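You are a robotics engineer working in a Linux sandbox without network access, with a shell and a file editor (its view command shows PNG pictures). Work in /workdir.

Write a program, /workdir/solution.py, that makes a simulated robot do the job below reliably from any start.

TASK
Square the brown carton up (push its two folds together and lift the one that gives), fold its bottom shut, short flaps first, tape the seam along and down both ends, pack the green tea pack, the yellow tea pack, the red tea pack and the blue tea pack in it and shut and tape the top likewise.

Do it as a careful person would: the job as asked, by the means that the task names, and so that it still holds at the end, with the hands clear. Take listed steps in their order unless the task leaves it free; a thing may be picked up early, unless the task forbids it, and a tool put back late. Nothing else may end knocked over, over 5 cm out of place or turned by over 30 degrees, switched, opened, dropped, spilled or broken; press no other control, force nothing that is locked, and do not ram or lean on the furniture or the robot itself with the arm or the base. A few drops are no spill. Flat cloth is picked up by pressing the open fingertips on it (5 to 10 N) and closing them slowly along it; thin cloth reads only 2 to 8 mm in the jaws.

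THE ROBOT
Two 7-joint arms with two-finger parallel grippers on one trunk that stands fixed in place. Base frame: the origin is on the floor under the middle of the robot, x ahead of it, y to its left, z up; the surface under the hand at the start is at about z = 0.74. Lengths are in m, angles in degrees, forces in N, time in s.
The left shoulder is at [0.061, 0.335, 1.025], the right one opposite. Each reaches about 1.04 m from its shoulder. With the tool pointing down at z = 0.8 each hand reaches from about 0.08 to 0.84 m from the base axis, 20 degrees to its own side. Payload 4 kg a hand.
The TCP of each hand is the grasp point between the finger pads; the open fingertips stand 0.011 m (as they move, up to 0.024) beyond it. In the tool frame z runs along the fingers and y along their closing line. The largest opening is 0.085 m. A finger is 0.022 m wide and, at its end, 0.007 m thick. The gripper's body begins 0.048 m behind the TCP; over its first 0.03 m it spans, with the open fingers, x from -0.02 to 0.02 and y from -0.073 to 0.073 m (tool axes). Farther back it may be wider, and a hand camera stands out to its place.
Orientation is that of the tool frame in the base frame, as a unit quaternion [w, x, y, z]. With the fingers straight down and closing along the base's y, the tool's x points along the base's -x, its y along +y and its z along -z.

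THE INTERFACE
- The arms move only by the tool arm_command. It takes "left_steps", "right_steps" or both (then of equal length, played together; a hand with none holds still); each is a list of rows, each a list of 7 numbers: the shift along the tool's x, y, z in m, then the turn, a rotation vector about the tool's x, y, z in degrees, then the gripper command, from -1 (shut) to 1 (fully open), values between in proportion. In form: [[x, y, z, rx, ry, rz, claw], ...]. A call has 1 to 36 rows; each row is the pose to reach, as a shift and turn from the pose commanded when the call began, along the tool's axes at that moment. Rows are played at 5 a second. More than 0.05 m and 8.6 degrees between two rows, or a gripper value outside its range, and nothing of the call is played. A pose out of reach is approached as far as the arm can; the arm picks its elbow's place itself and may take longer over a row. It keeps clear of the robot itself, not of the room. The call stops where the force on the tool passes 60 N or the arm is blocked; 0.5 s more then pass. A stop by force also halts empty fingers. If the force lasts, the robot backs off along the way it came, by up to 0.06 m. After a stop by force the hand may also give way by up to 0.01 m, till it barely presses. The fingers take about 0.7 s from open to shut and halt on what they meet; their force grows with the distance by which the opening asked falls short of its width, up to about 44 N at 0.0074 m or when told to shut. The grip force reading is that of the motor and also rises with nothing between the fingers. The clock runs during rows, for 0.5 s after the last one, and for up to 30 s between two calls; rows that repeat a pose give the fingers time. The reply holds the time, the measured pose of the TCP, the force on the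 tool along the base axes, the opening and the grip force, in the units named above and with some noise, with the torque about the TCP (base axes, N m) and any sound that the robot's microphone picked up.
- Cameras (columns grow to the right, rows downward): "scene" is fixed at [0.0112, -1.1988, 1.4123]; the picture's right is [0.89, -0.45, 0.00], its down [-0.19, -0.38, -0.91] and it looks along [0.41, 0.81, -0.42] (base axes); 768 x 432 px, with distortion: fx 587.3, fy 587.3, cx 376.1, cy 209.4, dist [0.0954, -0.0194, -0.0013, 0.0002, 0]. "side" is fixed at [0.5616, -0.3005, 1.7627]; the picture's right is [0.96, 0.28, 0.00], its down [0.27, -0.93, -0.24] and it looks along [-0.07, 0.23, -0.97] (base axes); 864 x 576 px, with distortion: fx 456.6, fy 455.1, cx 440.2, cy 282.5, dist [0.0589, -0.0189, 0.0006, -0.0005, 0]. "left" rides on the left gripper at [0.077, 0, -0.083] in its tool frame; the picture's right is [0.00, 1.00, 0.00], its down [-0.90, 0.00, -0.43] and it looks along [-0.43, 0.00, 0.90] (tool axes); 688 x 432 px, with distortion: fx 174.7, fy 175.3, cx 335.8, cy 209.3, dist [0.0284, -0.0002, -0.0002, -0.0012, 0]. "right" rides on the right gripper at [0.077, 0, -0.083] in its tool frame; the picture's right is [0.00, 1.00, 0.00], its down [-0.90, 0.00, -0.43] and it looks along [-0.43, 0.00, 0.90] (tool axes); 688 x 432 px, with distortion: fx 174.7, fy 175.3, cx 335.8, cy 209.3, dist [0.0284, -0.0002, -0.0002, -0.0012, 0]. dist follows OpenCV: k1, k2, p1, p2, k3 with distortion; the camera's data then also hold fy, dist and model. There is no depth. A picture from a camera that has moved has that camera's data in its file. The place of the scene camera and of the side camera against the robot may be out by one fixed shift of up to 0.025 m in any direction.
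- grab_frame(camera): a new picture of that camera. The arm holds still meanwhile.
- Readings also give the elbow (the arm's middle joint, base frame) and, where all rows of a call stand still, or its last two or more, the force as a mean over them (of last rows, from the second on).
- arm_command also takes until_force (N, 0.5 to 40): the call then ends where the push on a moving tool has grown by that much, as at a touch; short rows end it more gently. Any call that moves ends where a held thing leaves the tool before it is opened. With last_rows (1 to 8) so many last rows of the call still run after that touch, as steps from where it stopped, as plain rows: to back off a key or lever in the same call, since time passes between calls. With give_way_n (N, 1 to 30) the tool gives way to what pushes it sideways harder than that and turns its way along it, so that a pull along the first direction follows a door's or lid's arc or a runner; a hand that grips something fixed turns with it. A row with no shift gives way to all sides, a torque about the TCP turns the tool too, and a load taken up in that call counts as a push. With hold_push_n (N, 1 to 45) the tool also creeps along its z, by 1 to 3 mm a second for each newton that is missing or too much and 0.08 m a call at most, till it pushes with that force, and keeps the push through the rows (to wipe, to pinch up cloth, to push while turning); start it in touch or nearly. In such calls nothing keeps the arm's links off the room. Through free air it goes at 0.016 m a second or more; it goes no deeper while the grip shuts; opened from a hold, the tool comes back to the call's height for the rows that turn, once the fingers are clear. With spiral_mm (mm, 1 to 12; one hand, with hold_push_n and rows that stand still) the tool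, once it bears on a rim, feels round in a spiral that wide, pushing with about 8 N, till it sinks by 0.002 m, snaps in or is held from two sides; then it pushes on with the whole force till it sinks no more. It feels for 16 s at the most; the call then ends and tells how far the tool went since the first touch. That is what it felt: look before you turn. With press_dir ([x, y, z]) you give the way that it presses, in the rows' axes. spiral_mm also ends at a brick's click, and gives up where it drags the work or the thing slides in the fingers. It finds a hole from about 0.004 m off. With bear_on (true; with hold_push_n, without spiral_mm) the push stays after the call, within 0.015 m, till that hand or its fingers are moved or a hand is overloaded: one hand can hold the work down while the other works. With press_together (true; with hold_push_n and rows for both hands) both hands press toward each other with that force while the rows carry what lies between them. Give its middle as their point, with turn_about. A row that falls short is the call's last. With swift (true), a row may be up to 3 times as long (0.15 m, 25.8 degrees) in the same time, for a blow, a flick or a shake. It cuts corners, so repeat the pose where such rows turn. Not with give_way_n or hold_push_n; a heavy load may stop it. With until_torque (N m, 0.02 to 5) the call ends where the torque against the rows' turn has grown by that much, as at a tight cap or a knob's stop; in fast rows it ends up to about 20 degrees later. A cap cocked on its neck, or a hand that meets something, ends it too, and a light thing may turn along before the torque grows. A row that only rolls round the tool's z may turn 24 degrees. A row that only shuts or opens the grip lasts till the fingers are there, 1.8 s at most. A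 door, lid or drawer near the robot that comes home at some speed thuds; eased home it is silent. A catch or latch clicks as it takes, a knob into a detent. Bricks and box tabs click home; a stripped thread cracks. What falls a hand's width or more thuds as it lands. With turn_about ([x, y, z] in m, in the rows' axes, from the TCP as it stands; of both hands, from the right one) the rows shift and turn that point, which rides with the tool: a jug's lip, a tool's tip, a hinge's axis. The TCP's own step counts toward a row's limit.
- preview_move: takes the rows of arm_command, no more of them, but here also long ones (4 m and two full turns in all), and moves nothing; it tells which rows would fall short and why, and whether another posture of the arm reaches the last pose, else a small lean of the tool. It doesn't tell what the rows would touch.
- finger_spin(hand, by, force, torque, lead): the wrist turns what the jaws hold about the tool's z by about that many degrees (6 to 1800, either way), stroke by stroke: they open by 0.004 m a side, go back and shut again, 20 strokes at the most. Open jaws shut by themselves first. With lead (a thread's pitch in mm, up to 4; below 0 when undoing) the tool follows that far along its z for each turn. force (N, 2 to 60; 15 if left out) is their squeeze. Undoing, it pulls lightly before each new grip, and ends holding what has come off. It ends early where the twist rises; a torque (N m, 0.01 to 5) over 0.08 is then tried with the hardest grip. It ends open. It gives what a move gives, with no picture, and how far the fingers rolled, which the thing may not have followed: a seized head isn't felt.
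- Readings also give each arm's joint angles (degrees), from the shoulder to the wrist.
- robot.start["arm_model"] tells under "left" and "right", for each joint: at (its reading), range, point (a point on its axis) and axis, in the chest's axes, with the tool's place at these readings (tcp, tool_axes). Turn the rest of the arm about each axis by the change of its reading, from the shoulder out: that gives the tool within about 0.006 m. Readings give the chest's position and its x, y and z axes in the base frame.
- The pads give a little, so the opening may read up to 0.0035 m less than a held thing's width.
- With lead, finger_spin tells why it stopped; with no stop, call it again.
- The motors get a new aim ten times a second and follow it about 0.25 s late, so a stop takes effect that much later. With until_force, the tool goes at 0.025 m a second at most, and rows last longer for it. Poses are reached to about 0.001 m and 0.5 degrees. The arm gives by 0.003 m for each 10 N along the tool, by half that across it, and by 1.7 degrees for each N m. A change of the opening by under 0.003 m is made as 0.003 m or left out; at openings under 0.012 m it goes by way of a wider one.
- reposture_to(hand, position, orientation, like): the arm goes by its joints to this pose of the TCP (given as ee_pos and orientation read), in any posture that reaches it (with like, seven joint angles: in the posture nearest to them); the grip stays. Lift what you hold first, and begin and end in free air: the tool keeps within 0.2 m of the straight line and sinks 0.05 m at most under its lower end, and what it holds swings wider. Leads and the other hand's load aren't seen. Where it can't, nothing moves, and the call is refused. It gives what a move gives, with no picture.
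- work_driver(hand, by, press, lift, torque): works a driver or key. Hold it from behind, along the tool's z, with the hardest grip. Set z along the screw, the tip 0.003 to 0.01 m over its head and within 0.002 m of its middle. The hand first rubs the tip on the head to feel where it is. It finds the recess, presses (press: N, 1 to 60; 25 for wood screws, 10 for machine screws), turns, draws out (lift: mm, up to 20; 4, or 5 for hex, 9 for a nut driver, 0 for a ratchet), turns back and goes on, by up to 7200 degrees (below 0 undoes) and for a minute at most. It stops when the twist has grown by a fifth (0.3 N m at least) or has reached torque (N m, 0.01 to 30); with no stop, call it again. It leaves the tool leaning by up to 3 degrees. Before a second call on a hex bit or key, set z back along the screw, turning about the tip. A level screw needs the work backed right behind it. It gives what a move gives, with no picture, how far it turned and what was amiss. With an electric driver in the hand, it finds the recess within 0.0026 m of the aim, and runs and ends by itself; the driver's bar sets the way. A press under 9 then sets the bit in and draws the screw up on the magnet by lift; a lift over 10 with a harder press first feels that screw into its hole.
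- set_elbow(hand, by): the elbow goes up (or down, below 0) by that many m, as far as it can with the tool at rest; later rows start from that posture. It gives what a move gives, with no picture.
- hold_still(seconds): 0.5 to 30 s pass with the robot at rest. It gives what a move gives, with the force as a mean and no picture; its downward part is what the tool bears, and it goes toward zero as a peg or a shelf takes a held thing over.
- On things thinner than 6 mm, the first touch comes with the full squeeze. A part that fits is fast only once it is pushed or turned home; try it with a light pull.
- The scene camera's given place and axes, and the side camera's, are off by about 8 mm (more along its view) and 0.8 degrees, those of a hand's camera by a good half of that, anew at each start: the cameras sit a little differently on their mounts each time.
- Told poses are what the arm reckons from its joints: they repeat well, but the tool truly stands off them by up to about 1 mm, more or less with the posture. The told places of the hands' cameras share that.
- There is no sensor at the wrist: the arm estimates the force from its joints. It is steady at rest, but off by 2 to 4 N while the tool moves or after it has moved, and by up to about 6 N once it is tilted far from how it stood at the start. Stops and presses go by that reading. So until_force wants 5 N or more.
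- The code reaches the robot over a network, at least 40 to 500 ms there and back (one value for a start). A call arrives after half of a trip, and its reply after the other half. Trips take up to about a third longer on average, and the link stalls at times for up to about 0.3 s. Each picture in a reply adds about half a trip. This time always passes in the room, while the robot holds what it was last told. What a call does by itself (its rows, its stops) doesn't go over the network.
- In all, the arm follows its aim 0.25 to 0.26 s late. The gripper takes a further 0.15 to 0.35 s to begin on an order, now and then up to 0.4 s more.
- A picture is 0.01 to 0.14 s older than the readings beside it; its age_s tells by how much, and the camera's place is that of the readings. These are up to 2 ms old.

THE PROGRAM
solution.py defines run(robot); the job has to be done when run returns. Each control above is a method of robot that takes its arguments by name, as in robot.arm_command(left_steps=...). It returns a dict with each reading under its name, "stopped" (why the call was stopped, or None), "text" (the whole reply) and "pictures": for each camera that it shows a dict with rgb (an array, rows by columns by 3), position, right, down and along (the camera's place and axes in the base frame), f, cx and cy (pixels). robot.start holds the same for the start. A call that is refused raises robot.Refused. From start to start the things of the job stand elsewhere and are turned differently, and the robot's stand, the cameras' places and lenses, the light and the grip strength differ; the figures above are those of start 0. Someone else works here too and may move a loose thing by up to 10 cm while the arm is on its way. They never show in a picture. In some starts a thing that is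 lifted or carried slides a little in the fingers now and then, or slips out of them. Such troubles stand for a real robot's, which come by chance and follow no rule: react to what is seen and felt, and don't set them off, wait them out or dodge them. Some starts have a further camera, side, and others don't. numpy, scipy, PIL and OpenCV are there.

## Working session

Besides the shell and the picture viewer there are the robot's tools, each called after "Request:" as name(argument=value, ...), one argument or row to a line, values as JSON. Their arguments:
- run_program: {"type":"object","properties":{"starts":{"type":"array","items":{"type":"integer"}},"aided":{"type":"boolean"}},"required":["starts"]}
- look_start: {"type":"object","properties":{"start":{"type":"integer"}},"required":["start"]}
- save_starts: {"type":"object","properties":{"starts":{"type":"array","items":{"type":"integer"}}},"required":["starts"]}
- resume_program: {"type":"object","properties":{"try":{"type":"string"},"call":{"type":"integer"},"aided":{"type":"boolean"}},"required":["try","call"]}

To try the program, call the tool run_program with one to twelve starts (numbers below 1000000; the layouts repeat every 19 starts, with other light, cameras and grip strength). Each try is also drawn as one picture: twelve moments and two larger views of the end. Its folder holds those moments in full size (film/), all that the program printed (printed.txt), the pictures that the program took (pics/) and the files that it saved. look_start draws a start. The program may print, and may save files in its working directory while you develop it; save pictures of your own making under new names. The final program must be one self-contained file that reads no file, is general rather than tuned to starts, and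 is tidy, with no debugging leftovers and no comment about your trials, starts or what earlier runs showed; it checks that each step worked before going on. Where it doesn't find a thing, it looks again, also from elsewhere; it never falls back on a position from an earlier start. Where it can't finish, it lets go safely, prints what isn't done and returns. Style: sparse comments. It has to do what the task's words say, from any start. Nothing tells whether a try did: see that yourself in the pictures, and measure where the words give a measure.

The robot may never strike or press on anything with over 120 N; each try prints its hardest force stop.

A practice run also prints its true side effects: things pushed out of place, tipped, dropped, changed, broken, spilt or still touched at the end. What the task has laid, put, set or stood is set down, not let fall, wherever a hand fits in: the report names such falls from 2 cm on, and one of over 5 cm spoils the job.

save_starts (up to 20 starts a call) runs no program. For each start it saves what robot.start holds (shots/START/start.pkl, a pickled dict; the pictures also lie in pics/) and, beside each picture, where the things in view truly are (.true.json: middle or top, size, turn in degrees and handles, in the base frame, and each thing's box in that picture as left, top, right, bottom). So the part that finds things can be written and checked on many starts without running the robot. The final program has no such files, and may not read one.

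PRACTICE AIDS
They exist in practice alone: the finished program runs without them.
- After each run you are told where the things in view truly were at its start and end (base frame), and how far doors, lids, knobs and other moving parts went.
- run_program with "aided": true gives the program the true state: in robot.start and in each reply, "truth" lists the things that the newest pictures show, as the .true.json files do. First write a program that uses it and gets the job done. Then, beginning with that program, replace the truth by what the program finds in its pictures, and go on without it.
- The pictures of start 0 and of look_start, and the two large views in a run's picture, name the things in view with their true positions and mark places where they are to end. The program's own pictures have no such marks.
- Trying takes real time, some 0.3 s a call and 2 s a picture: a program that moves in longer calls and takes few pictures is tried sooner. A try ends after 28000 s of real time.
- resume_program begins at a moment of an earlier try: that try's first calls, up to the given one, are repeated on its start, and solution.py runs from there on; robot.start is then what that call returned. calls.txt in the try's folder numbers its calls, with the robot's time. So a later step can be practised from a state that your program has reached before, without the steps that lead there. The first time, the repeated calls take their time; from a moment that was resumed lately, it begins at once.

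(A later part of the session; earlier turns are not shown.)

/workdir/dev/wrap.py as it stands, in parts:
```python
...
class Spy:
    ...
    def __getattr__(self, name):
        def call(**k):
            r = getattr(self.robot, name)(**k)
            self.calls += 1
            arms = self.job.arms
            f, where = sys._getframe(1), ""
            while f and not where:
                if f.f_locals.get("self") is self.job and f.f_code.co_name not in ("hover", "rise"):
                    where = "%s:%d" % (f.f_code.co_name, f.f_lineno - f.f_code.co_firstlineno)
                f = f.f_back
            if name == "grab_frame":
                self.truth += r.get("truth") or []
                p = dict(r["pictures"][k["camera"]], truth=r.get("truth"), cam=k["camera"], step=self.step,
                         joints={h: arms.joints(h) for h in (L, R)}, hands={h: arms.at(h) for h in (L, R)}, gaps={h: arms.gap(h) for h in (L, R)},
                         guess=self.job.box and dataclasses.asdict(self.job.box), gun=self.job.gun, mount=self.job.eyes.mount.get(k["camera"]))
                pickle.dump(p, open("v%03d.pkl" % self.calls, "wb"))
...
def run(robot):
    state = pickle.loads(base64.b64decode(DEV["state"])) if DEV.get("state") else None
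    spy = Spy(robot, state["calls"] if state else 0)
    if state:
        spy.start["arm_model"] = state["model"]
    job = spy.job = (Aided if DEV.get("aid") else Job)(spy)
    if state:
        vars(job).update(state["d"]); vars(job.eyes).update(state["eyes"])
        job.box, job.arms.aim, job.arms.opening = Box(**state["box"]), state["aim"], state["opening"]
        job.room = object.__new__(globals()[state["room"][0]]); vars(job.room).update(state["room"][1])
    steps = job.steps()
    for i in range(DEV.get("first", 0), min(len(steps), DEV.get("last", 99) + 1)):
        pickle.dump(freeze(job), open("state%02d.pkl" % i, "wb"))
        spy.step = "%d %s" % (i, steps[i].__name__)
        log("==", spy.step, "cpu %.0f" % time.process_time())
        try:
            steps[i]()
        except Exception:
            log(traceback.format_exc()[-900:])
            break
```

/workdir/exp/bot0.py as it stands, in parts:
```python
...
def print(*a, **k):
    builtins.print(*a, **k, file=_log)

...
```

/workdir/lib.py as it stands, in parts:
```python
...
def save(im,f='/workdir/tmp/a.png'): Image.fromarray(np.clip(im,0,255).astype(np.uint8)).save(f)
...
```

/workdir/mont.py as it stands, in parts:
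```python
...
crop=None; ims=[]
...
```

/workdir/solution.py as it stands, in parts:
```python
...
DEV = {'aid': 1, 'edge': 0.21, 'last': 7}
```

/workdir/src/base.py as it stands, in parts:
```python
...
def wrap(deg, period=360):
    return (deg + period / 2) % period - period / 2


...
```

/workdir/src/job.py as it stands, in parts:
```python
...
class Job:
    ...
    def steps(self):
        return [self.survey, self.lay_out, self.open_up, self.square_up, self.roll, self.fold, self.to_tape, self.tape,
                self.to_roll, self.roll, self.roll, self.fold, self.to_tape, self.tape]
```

Request:
run_program(
  starts=[16],
  aided=true,
)

```text
start 16: the program ran to its end; ended at 126 s after 69 calls; force stops 0; side effects: carton left bottom is still touched; carton right bottom is still touched; carton front bottom is still touched; picture: runs/026_start16/film.png
truly, at the start (base frame, m): brown carton middle [0.39, -0.14, 0.742], turned -86.0 degrees; tea pack middle [0.247, 0.161, 0.78], turned -179.0 degrees; brown carton inside top [0.346, -0.143, 0.813], turned -86.0 degrees; tea pack middle [0.561, 0.134, 0.78], turned -102.0 degrees; tea pack middle [0.245, 0.012, 0.78], turned -16.0 degrees; tea pack middle [0.381, 0.081, 0.78], turned 77.0 degrees; brown carton left wall middle [0.388, -0.11, 0.748], turned to 2.0 degrees (shut 90.0, open 0.0); brown carton left top flap middle [0.47, -0.103, 0.748], turned to 0.0 degrees (shut 90.0, open 0.0); brown carton front top flap middle [0.477, -0.133, 0.742], turned to 0.0 degrees (shut 90.0, open 0.0); brown carton back wall middle [0.401, -0.279, 0.751], turned to 178.0 degrees (shut 90.0, open 0.0); brown carton back top flap middle [0.487, -0.272, 0.751], turned to 0.0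 degrees (shut 90.0, open 0.0); brown carton left bottom flap middle [0.306, -0.116, 0.748], turned to 0.0 degrees (shut 90.0, open 0.0); brown carton front bottom flap middle [0.304, -0.146, 0.742], turned to 0.0 degrees (shut 90.0, open 0.0); brown carton right wall middle [0.404, -0.309, 0.744], turned to 2.0 degrees (shut 90.0, open 0.0); brown carton right top flap middle [0.486, -0.303, 0.744], turned to -0.0 degrees (shut 90.0, open 0.0); brown carton back bottom flap middle [0.315, -0.286, 0.751], turned to 0.0 degrees (shut 90.0, open 0.0)
truly, at the end (base frame, m): brown carton middle [0.385, -0.259, 0.861], turned -103.0 degrees; tea pack middle [0.247, 0.161, 0.78], turned -179.0 degrees; brown carton inside top [0.456, -0.275, 0.906], turned -103.0 degrees; tea pack middle [0.561, 0.134, 0.78], turned -102.0 degrees; tea pack middle [0.245, 0.012, 0.78], turned -16.0 degrees; tea pack middle [0.381, 0.081, 0.78], turned 77.0 degrees; brown carton right bottom flap middle [0.441, -0.339, 0.913], turned to 81.5 degrees (shut 90.0, open 0.0); brown carton back bottom flap middle [0.526, -0.289, 0.947], turned to 1.4 degrees (shut 90.0, open 0.0); brown carton left bottom flap middle [0.471, -0.209, 0.916], turned to 76.6 degrees (shut 90.0, open 0.0); brown carton front bottom flap middle [0.395, -0.261, 0.946], turned to 15.8 degrees (shut 90.0, open 0.0); brown carton back wall middle [0.526, -0.289, 0.861], turned to 89.4 degrees (shut 90.0, open 0.0); brown carton right wall middle [0.433, -0.373, 0.861], turned to 90.6 degrees (shut 90.0, open 0.0); brown carton left wall middle [0.478, -0.175, 0.861], turned to 90.6 degrees (shut 90.0, open 0.0); brown carton back top flap middle [0.519, -0.287, 0.775], turned to 10.2 degrees (shut 90.0, open 0.0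); brown carton front top flap middle [0.384, -0.258, 0.775], turned to -1.0 degrees (shut 90.0, open 0.0); brown carton right top flap middle [0.433, -0.373, 0.779], turned to 0.1 degrees (shut 90.0, open 0.0)
truly, parts that move: brown carton left wall turns from 90 (shut) to 0 (open) degrees: 2 at the start, 2 to 135 on the way, 90.6 at the end; brown carton left top flap turns from 90 (shut) to 0 (open) degrees: 0 at the start, 0 to 0 on the way, -0 at the end; brown carton front top flap turns from 90 (shut) to 0 (open) degrees: 0 at the start, -14.5 to 0.6 on the way, -1 at the end; brown carton back wall turns from 90 (shut) to 0 (open) degrees: 178 at the start, 45 to 178 on the way, 89.4 at the end; brown carton back top flap turns from 90 (shut) to 0 (open) degrees: 0 at the start, 0 to 19.8 on the way, 10.2 at the end; brown carton left bottom flap turns from 90 (shut) to 0 (open) degrees: 0 at the start, 0 to 77.2 on the way, 76.6 at the end; brown carton front bottom flap turns from 90 (shut) to 0 (open) degrees: 0 at the start, -2.8 to 18.6 on the way, 15.8 at the end; brown carton right wall turns from 90 (shut) to 0 (open) degrees: 2 at the start, 2 to 135 on the way, 90.6 at the end
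```

```bash
cd /workdir && ./lg . "== 1" | grep -v -E "^ |Trace"
```

```text
runs/026_start16
== 1 lay_out cpu 2
18 [21] approach:4 L:F2,1,0 g75.2 R:F0,0,1 g75.2 | 0.396 -0.209 y-85.5 w2.0 f[0 -0 0 0]
21 [23] lay_out:7 L:F3,-1,0 g75.2 R:F1,1,1 g75.2 | 0.396 -0.209 y-85.5 w2.0 f[0 -0 0 0]
22 [27] lay_out:8 L:e0,1,7 F0,5,13 g77.5 R:e0,3,7 F-2,6,19 g78.1 | 0.410 -0.245 y-95.1 w2.0 f[0 0 0 0]
23 [28] lay_out:9 L:e0,0,-118 F1,-1,-2 g73.9 R:e0,0,-118 F0,0,0 g73.5 | 0.410 -0.245 y-95.1 w2.0 f[0 0 0 0] >stopped in row 2 (right hand): the held thing left the tool; the commanded pose i
24 [30] lay_out:9 L:F1,-1,-1 g73.9 R:F0,0,0 g73.5 | 0.410 -0.245 y-95.1 w2.0 f[0 0 0 0]
== 2 open_up cpu 2
25 [32] approach:4 L:F-1,0,0 g73.9 R:F0,0,1 g73.5 | 0.410 -0.245 y-95.1 w2.0 f[0 0 0 0]
28 [34] approach:4 L:F1,0,-1 g73.9 R:F0,0,0 g73.5 | 0.410 -0.245 y-95.1 w2.0 f[0 0 0 0]
31 [37] open_up:13 L:F0,1,-1 g73.9 R:F0,3,5 g73.9 | 0.410 -0.245 y-95.1 w2.0 f[0 0 0 0]
32 [40] open_up:14 L:e1,5,0 F1,7,-1 g74.9 R:e-1,-2,0 F-1,-5,0 g73.5 | 0.408 -0.257 y-95.0 w39.9 f[0 0 0 0]
33 [42] open_up:16 R:F0,0,0 g73.5 | 0.406 -0.276 y-94.7 w12.8 f[0 -0 0 0]
34 [43] open_up:17 L:F0,0,-1 g73.9 | 0.406 -0.276 y-94.7 w12.8 f[0 -0 0 0]
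35 [45] open_up:18 L:F0,0,1 g73.9 R:F1,0,-1 g73.5 | 0.406 -0.275 y-94.7 w12.8 f[0 -0 0 0]
== 3 square_up cpu 2
36 [48] approach:4 L:F0,0,-1 g73.9 R:F0,-1,0 g49.6 | 0.406 -0.275 y-94.7 w12.8 f[0 -0 0 0]
39 [51] square_up:21 L:F1,-1,-1 g73.9 R:F0,-1,1 g49.6 | 0.406 -0.276 y-94.6 w11.2 f[0 -0 0 0]
40 [57] square_up:22 L:F2,0,-2 g73.9 R:F0,-2,1 g50.0 | 0.405 -0.303 y-94.7 w105.1 f[0 -0 0 0] off 10mm 5d
41 [58] square_up:23 R:e0,0,5 F-1,0,12 g52.1 | 0.405 -0.302 y-94.7 w105.3 f[0 -0 0 0] off 9mm 4d
42 [59] square_up:24 L:F2,-1,-1 g73.9 | 0.405 -0.303 y-94.7 w101.2 f[-0 -0 0 0]
43 [63] square_up:25 R:e1,-1,4 F-2,-4,10 g55.7 | 0.409 -0.264 y-94.7 w135.0 f[-0 -0 0 0]
44 [72] square_up:26 hold_still L:F2,-1,-1 g73.9 R:F-1,-2,11 g54.7 | 0.409 -0.263 y-94.6 w135.0 f[-0 -0 0 0]
45 [73] square_up:27 R:e9,108,-21 F0,0,0 g49.2 | 0.408 -0.270 y-94.7 w130.4 f[-0 -0 0 0] >stopped in row 3 (right hand): the held thing left the tool; the commanded pose is now the measured 
46 [77] square_up:27 R:F2,0,4 g49.2 | 0.404 -0.316 y-94.7 w89.2 f[-0 -0 0 0]
47 [78] square_up:30 L:F2,-1,-1 g73.9 R:F0,0,0 g49.2 | 0.404 -0.316 y-94.6 w89.1 f[-0 -0 0 0]
== 4 roll cpu 3
48 [83] approach:4 L:F3,-1,0 g60.0 R:F1,0,2 g60.0 | 0.404 -0.316 y-94.6 w89.1 f[-0 -0 0 0]
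51 [85] handle:2 L:F2,-1,0 g60.0 R:F0,0,3 g60.0 | 0.404 -0.316 y-94.6 w89.1 f[-0 -0 0 0]
52 [86] handle:3 L:e2,7,-1 F2,10,2 g61.6 R:e1,-8,0 F1,-12,3 g61.2 | 0.406 -0.316 y-94.7 w89.7 f[-0 -0 0 0]
53 [93] handle:4 L:e4,7,0 F4,12,-1 g61.9 R:e-1,-7,-1 F-2,-12,2 g61.6 | 0.433 -0.278 y-99.1 w91.0 f[-0 -0 0 0] off 48mm 90d
54 [94] handle:5 L:e-1,-7,0 F2,1,-1 g60.0 R:e1,7,0 F-1,1,3 g60.0 | 0.430 -0.278 y-98.4 w90.5 f[-0 -0 0 0] off 48mm 90d >stopped in row 4 (left hand): the held thing left the tool; the comman
55 [95] handle:5 L:F2,-2,-2 g60.0 R:F0,1,3 g60.0 | 0.430 -0.278 y-98.4 w90.5 f[-0 -0 0 0] off 48mm 90d
56 [97] handle:7 L:F2,0,-2 g60.0 R:F-1,1,1 g60.0 | 0.430 -0.278 y-98.4 w90.5 f[-0 -0 0 0]
== 5 fold cpu 4
57 [100] approach:4 L:F4,-2,0 g0.0 R:F0,-1,1 g84.7 | 0.430 -0.278 y-98.4 w90.5 f[-0 -0 0 0]
60 [102] fold:22 L:F3,-1,1 g0.0 R:F1,-1,0 g84.7 | 0.430 -0.278 y-98.4 w90.5 f[-0 -0 0 0]
61 [108] fold:24 L:e0,1,4 F1,4,3 g0.0 R:e1,-4,5 F1,-10,10 g86.8 | 0.433 -0.274 y-94.0 w92.9 f[73 81 -3 -1]
62 [109] fold:25 L:F3,-1,-2 g0.0 | 0.433 -0.267 y-93.9 w92.7 f[69 81 -2 -1]
63 [111] fold:27 L:F2,-1,-1 g34.8 | 0.433 -0.267 y-93.9 w92.7 f[68 81 -2 -1]
64 [113] fold:28 L:F2,1,-2 g4.0 | 0.434 -0.267 y-95.9 w92.6 f[51 82 0 -1]
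65 [116] fold:29 L:e-2,4,33 F-3,15,45 g32.9 | 0.456 -0.275 y-101.7 w91.9 f[55 82 8 -1] other [11.  0. -6.]
66 [118] fold:31 R:e4,0,18 F0,-5,28 g85.7 | 0.467 -0.277 y-101.6 w91.9 f[56 82 8 1] off 3mm 1d other [ -0. -14.  20.]
67 [122] fold:32 R:F-1,-2,5 g85.1 | 0.460 -0.276 y-101.6 w91.4 f[76 83 12 1] other [ 13. -10.   0.]
68 [123] fold:33 L:e7,1,16 F9,4,21 g19.9 | 0.454 -0.275 y-101.7 w91.0 f[77 83 19 1] other [ 8. -4.  0.]
69 [125] fold:34 L:e9,2,18 F1,2,0 g18.8 | 0.456 -0.274 y-102.8 w90.6 f[77 82 16 1] other [10. -1.  0.] >left hand out of reach, approached as far as the arm can: row 1 (row 1: the arm can't 
<run_path>.Trouble: a pose was out of reach
```

View /workdir/runs/026_start16/film.png

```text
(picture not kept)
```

```bash
cd /workdir && grep -E "short held|pinched|\] (12|40|65) " runs/020_start18/log.txt | cut -c1-200; ls runs/026_start16/film | tr '\n' ' '; ls runs/026_start16/pics | tail -5 | tr '\n' ' '; cat mont.py; f=$(ls runs/026_start16/film/* | sed -n 10p); python3 -c "
from PIL import Image
im=Image.open('$f'); print(im.size); w,h=im.size
im.crop((int(w*.35),0,int(w*.8),int(h*.7))).resize((1000,875),Image.LANCZOS).save('tmp/a.png')"
```

```text
[151.3] short held rw=89.5 rbf=89.2 lw=89.5 ltf=-0.0 lbf=89.4 ftf=1.3 fbf=0.0 btf=0.7 bbf=0.0 @[0.403, -0.274, 0.861] yaw -98.0 tilt 90 F [-0.5, -5.0, 0.9] [0.6, -1.1, 0.8]
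[155.5] pinched rw=89.4 rbf=88.7 lw=89.4 ltf=-0.0 lbf=88.8 ftf=1.3 fbf=-0.1 btf=0.9 bbf=0.0 @[0.404, -0.274, 0.861] yaw -98.0 tilt 90 F [0.6, -3.7, 0.6] [0.0, -1.0, 1.3]
[157.5] 12 rw=89.4 rbf=89.2 lw=89.4 ltf=-0.0 lbf=89.4 ftf=1.3 fbf=11.1 btf=0.2 bbf=0.0 @[0.404, -0.274, 0.862] yaw -98.0 tilt 90 F [0.4, -3.3, 2.0] [0.1, -0.9, 1.3]
[159.3] 40 rw=89.3 rbf=89.1 lw=89.3 ltf=-0.0 lbf=89.3 ftf=1.4 fbf=39.2 btf=-0.3 bbf=0.0 @[0.404, -0.275, 0.861] yaw -97.0 tilt 90 F [0.7, -4.5, 5.0] [0.1, -0.7, 0.7]
[161.1] 65 rw=89.1 rbf=89.1 lw=89.1 ltf=-0.0 lbf=89.3 ftf=1.2 fbf=64.6 btf=-0.3 bbf=0.0 @[0.404, -0.275, 0.861] yaw -97.0 tilt 90 F [1.5, -3.7, 5.9] [-0.2, -0.6, 0.9]
00_0s.png 01_12s.png 02_18s.png 03_30s.png 04_42s.png 05_57s.png 06_63s.png 07_78s.png 08_93s.png 09_108s.png 10_116s.png 11_126s.png 062_right.png 073_left.json 073_left.png 074_right.json 074_right.png import sys,pickle,glob,os
from PIL import Image, ImageDraw
# usage: mont.py out cols scale [crop=l,t,r,b] files...
out,cols,scale=sys.argv[1],int(sys.argv[2]),float(sys.argv[3])
crop=None; ims=[]
for f in sys.argv[4:]:
    if f.startswith('crop='):
        crop=tuple(map(int,f[5:].split(','))) if f[5:] else None; continue
    im=Image.fromarray(pickle.load(open(f,'rb'))['rgb']) if f.endswith('.pkl') else Image.open(f).convert('RGB')
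    if crop: im=im.crop(crop)
    im=im.resize((int(im.width*scale),int(im.height*scale)),Image.LANCZOS)
    ImageDraw.Draw(im).text((3,3),os.path.basename(f),fill=(255,255,0))
    ims.append(im)
w=max(i.width for i in ims);h=max(i.height for i in ims)
M=Image.new('RGB',(w*min(cols,len(ims)),h*((len(ims)+cols-1)//cols)))
for i,im in enumerate(ims): M.paste(im,(i%cols*w,i//cols*h))
M.save(out)
(640, 400)
```

View /workdir/tmp/a.png

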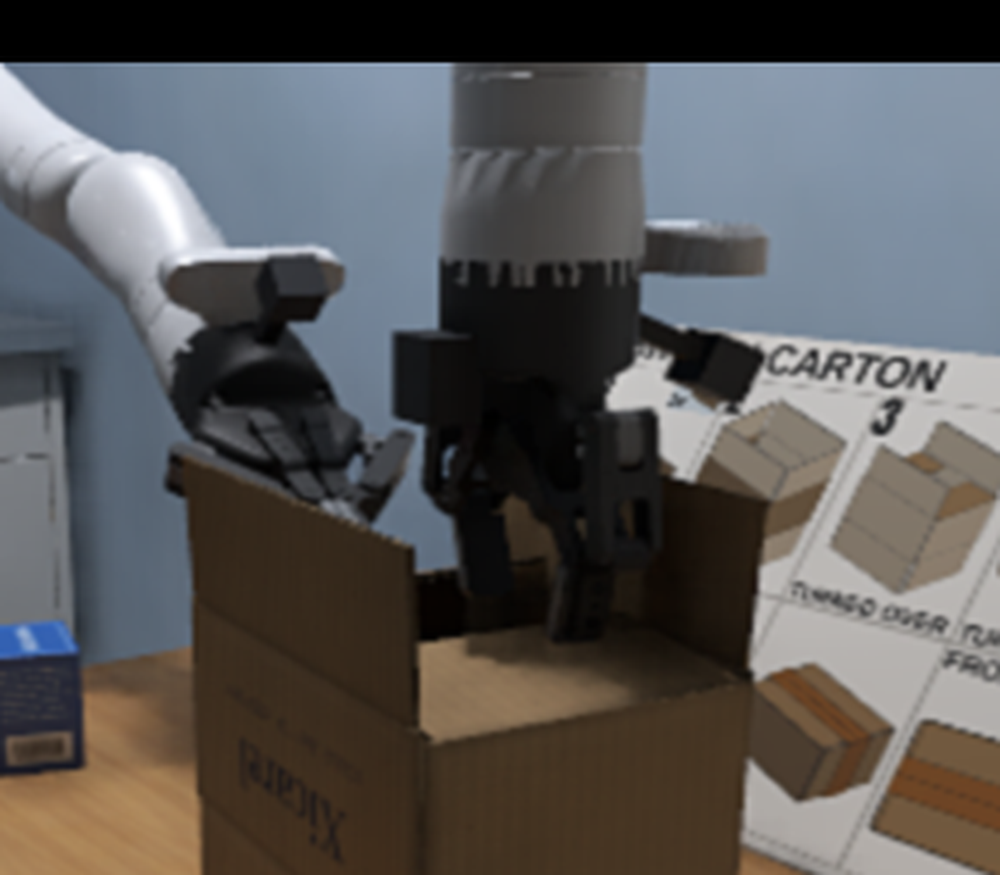

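```bash
cd /workdir && python3 - <<'EOF'
s=open('dev/wrap.py').read()
s=s.replace('''    steps = job.steps()
''','''    steps = job.steps()
    if DEV.get("fine"):
        whole = job.arms.move
        def move(ways, speed=0.2, *a, **k):
            if speed > DEV["fine"] or not all(isinstance(w, list) for w in ways.values()):
                return whole(ways, speed, *a, **k)
            for i in range(min(map(len, ways.values()))):
                whole({h: w[i] for h, w in ways.items()}, speed, *a, **k)
        job.arms.move = move
''').replace('''            self.calls += 1
''','''            self.calls += 1
            if self.calls > DEV.get("stop", 9999):
                raise SystemError("stop")
''').replace('''("hover", "rise")''','''("hover", "rise", "move")''')
open('dev/wrap.py','w').write(s)
EOF
./mk aid=1 edge=0.21 run=26 first=5 fine=0.05 stop=76
```

```text
resume runs/026_start16 call 56
```

Request:
resume_program(
  try="026_start16",
  call=56,
  aided=true,
)

```text
start 16: the program ran to its end; ended at 121 s after 21 calls; force stops 0; side effects: carton right bottom is still touched; carton left bottom is still touched; picture: runs/027_start16/film.png
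truly, at the start (base frame, m): brown carton middle [0.39, -0.14, 0.742], turned -86.0 degrees; tea pack middle [0.247, 0.161, 0.78], turned -179.0 degrees; brown carton inside top [0.346, -0.143, 0.813], turned -86.0 degrees; tea pack middle [0.561, 0.134, 0.78], turned -102.0 degrees; tea pack middle [0.245, 0.012, 0.78], turned -16.0 degrees; tea pack middle [0.381, 0.081, 0.78], turned 77.0 degrees; brown carton left wall middle [0.388, -0.11, 0.748], turned to 2.0 degrees (shut 90.0, open 0.0); brown carton left top flap middle [0.47, -0.103, 0.748], turned to 0.0 degrees (shut 90.0, open 0.0); brown carton front top flap middle [0.477, -0.133, 0.742], turned to 0.0 degrees (shut 90.0, open 0.0); brown carton back wall middle [0.401, -0.279, 0.751], turned to 178.0 degrees (shut 90.0, open 0.0); brown carton back top flap middle [0.487, -0.272, 0.751], turned to 0.0 degrees (shut 90.0, open 0.0); brown carton left bottom flap middle [0.306, -0.116, 0.748], turned to 0.0 degrees (shut 90.0, open 0.0); brown carton front bottom flap middle [0.304, -0.146, 0.742], turned to 0.0 degrees (shut 90.0, open 0.0); brown carton right wall middle [0.404, -0.309, 0.744], turned to 2.0 degrees (shut 90.0, open 0.0); brown carton right top flap middle [0.486, -0.303, 0.744], turned to -0.0 degrees (shut 90.0, open 0.0); brown carton back bottom flap middle [0.315, -0.286, 0.751], turned to 0.0 degrees (shut 90.0, open 0.0)
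truly, at the end (base frame, m): brown carton middle [0.36, -0.264, 0.861], turned -94.0 degrees; tea pack middle [0.247, 0.161, 0.78], turned -179.0 degrees; brown carton inside top [0.432, -0.269, 0.906], turned -94.0 degrees; tea pack middle [0.561, 0.134, 0.78], turned -102.0 degrees; tea pack middle [0.245, 0.012, 0.78], turned -16.0 degrees; tea pack middle [0.381, 0.081, 0.78], turned 77.0 degrees; brown carton back bottom flap middle [0.505, -0.268, 0.948], turned to -1.5 degrees (shut 90.0, open 0.0); brown carton right bottom flap middle [0.426, -0.332, 0.913], turned to 82.6 degrees (shut 90.0, open 0.0); brown carton left bottom flap middle [0.439, -0.192, 0.93], turned to 51.7 degrees (shut 90.0, open 0.0); brown carton back wall middle [0.504, -0.267, 0.861], turned to 87.3 degrees (shut 90.0, open 0.0); brown carton front bottom flap middle [0.359, -0.264, 0.948], turned to -1.5 degrees (shut 90.0, open 0.0); brown carton right wall middle [0.425, -0.367, 0.861], turned to 92.7 degrees (shut 90.0, open 0.0); brown carton left wall middle [0.439, -0.164, 0.861], turned to 92.7 degrees (shut 90.0, open 0.0); brown carton back top flap middle [0.504, -0.267, 0.775], turned to 0.5 degrees (shut 90.0, open 0.0); brown carton right top flap middle [0.425, -0.367, 0.779], turned to 0.1 degrees (shut 90.0, open 0.0); brown carton front top flap middle [0.361, -0.264, 0.775], turned to 0.5 degrees (shut 90.0, open 0.0)
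truly, parts that move: brown carton left wall turns from 90 (shut) to 0 (open) degrees: 2 at the start, 2 to 135 on the way, 92.7 at the end; brown carton left top flap turns from 90 (shut) to 0 (open) degrees: 0 at the start, 0 to 0 on the way, -0 at the end; brown carton front top flap turns from 90 (shut) to 0 (open) degrees: 0 at the start, 0 to 0.5 on the way, 0.5 at the end; brown carton back wall turns from 90 (shut) to 0 (open) degrees: 178 at the start, 45 to 178 on the way, 87.3 at the end; brown carton back top flap turns from 90 (shut) to 0 (open) degrees: 0 at the start, -0.1 to 0.7 on the way, 0.5 at the end; brown carton left bottom flap turns from 90 (shut) to 0 (open) degrees: 0 at the start, 0 to 74.4 on the way, 51.7 at the end; brown carton front bottom flap turns from 90 (shut) to 0 (open) degrees: 0 at the start, -6.9 to 0.1 on the way, -1.5 at the end; brown carton right wall turns from 90 (shut) to 0 (open) degrees: 2 at the start, 2 to 135 on the way, 92.7 at the end
```

```bash
cd /workdir && ./lg | grep -v -E "^ |Trace"
```

```text
runs/027_start16
== 5 fold cpu 1
57 [100] approach:4 L:F4,-2,0 g0.0 R:F0,-2,1 g84.7 | 0.430 -0.278 y-98.4 w90.5 f[-0 -0 0 0]
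60 [102] fold:22 L:F3,-2,0 g0.0 R:F1,-1,0 g84.7 | 0.430 -0.278 y-98.4 w90.5 f[-0 -0 0 0]
61 [103] fold:24 L:F3,-2,-2 g0.0 R:F0,-1,0 g84.7 | 0.430 -0.278 y-98.4 w90.5 f[-0 -0 0 0]
62 [104] fold:24 L:F2,0,-1 g0.0 R:F0,0,-1 g84.7 | 0.430 -0.278 y-98.4 w90.5 f[-0 -0 0 0]
63 [106] fold:24 L:F1,1,-1 g0.0 R:F0,-2,-1 g85.1 | 0.430 -0.278 y-98.5 w90.6 f[5 4 0 0]
64 [107] fold:24 L:F3,2,1 g0.0 R:F-1,-4,-1 g85.1 | 0.429 -0.278 y-97.7 w97.5 f[14 11 0 0]
65 [108] fold:24 L:F2,4,-1 g0.0 R:e0,-2,0 F0,-6,1 g85.1 | 0.429 -0.278 y-96.0 w99.6 f[24 18 -0 -2]
66 [109] fold:24 L:e1,2,2 F3,6,2 g0.0 R:e1,-2,0 F0,-6,2 g85.1 | 0.430 -0.279 y-94.9 w99.1 f[30 29 -2 -2]
67 [110] fold:24 L:e1,2,3 F2,5,2 g0.0 R:e0,-2,1 F0,-6,2 g85.1 | 0.430 -0.279 y-94.5 w98.3 f[38 39 -4 -3]
68 [111] fold:24 L:e0,0,7 F4,1,8 g0.0 R:F0,-5,2 g85.1 | 0.430 -0.279 y-94.3 w97.9 f[46 40 -4 -5]
69 [112] fold:24 L:e0,-1,9 F1,2,10 g0.0 R:F1,-5,2 g85.1 | 0.430 -0.279 y-94.3 w97.9 f[51 40 -4 -6]
70 [113] fold:24 L:e0,-2,11 F1,1,14 g0.0 R:F1,-5,1 g85.1 | 0.430 -0.279 y-94.3 w97.8 f[53 40 -4 -7]
71 [114] fold:24 L:e-1,-2,11 F0,0,14 g0.0 R:e1,-2,2 F2,-6,3 g85.1 | 0.431 -0.279 y-93.9 w97.4 f[55 44 -4 -7]
72 [115] fold:24 L:e-1,-2,10 F0,0,13 g0.0 R:e1,-2,3 F2,-7,3 g85.7 | 0.432 -0.279 y-93.4 w96.9 f[55 53 -6 -6]
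73 [116] fold:24 L:e-1,-2,9 F1,0,12 g0.0 R:e1,-2,6 F2,-6,9 g86.8 | 0.432 -0.279 y-92.9 w96.2 f[58 61 -7 -6]
74 [117] fold:24 L:e-1,-2,7 F2,0,8 g0.0 R:e2,-3,7 F2,-10,14 g86.1 | 0.432 -0.277 y-93.1 w94.5 f[65 70 -6 -4]
75 [118] fold:24 L:e-1,0,3 F3,3,3 g0.0 R:e1,-4,6 F0,-11,12 g87.2 | 0.432 -0.273 y-93.9 w93.0 f[74 80 -3 -2]
76 [119] fold:25 L:F2,-1,0 g0.0 | 0.432 -0.266 y-94.0 w92.7 f[52 82 -2 -2]
SystemError: stop
```

```bash
cd /workdir && ls && wc -l src/*.py dev/*.py
```

```text
__pycache__
dev
exp
last
lg
lib.py
mk
mont.py
old_src
pics
py
runs
shots
solution.py
src
start0
summ.py
tmp
  128 src/arms.py
  100 src/base.py
   40 src/box.py
   38 src/cam.py
   16 src/eyes.py
  318 src/job.py
  111 src/kin.py
   64 dev/mock.py
  156 dev/wrap.py
  971 total
```

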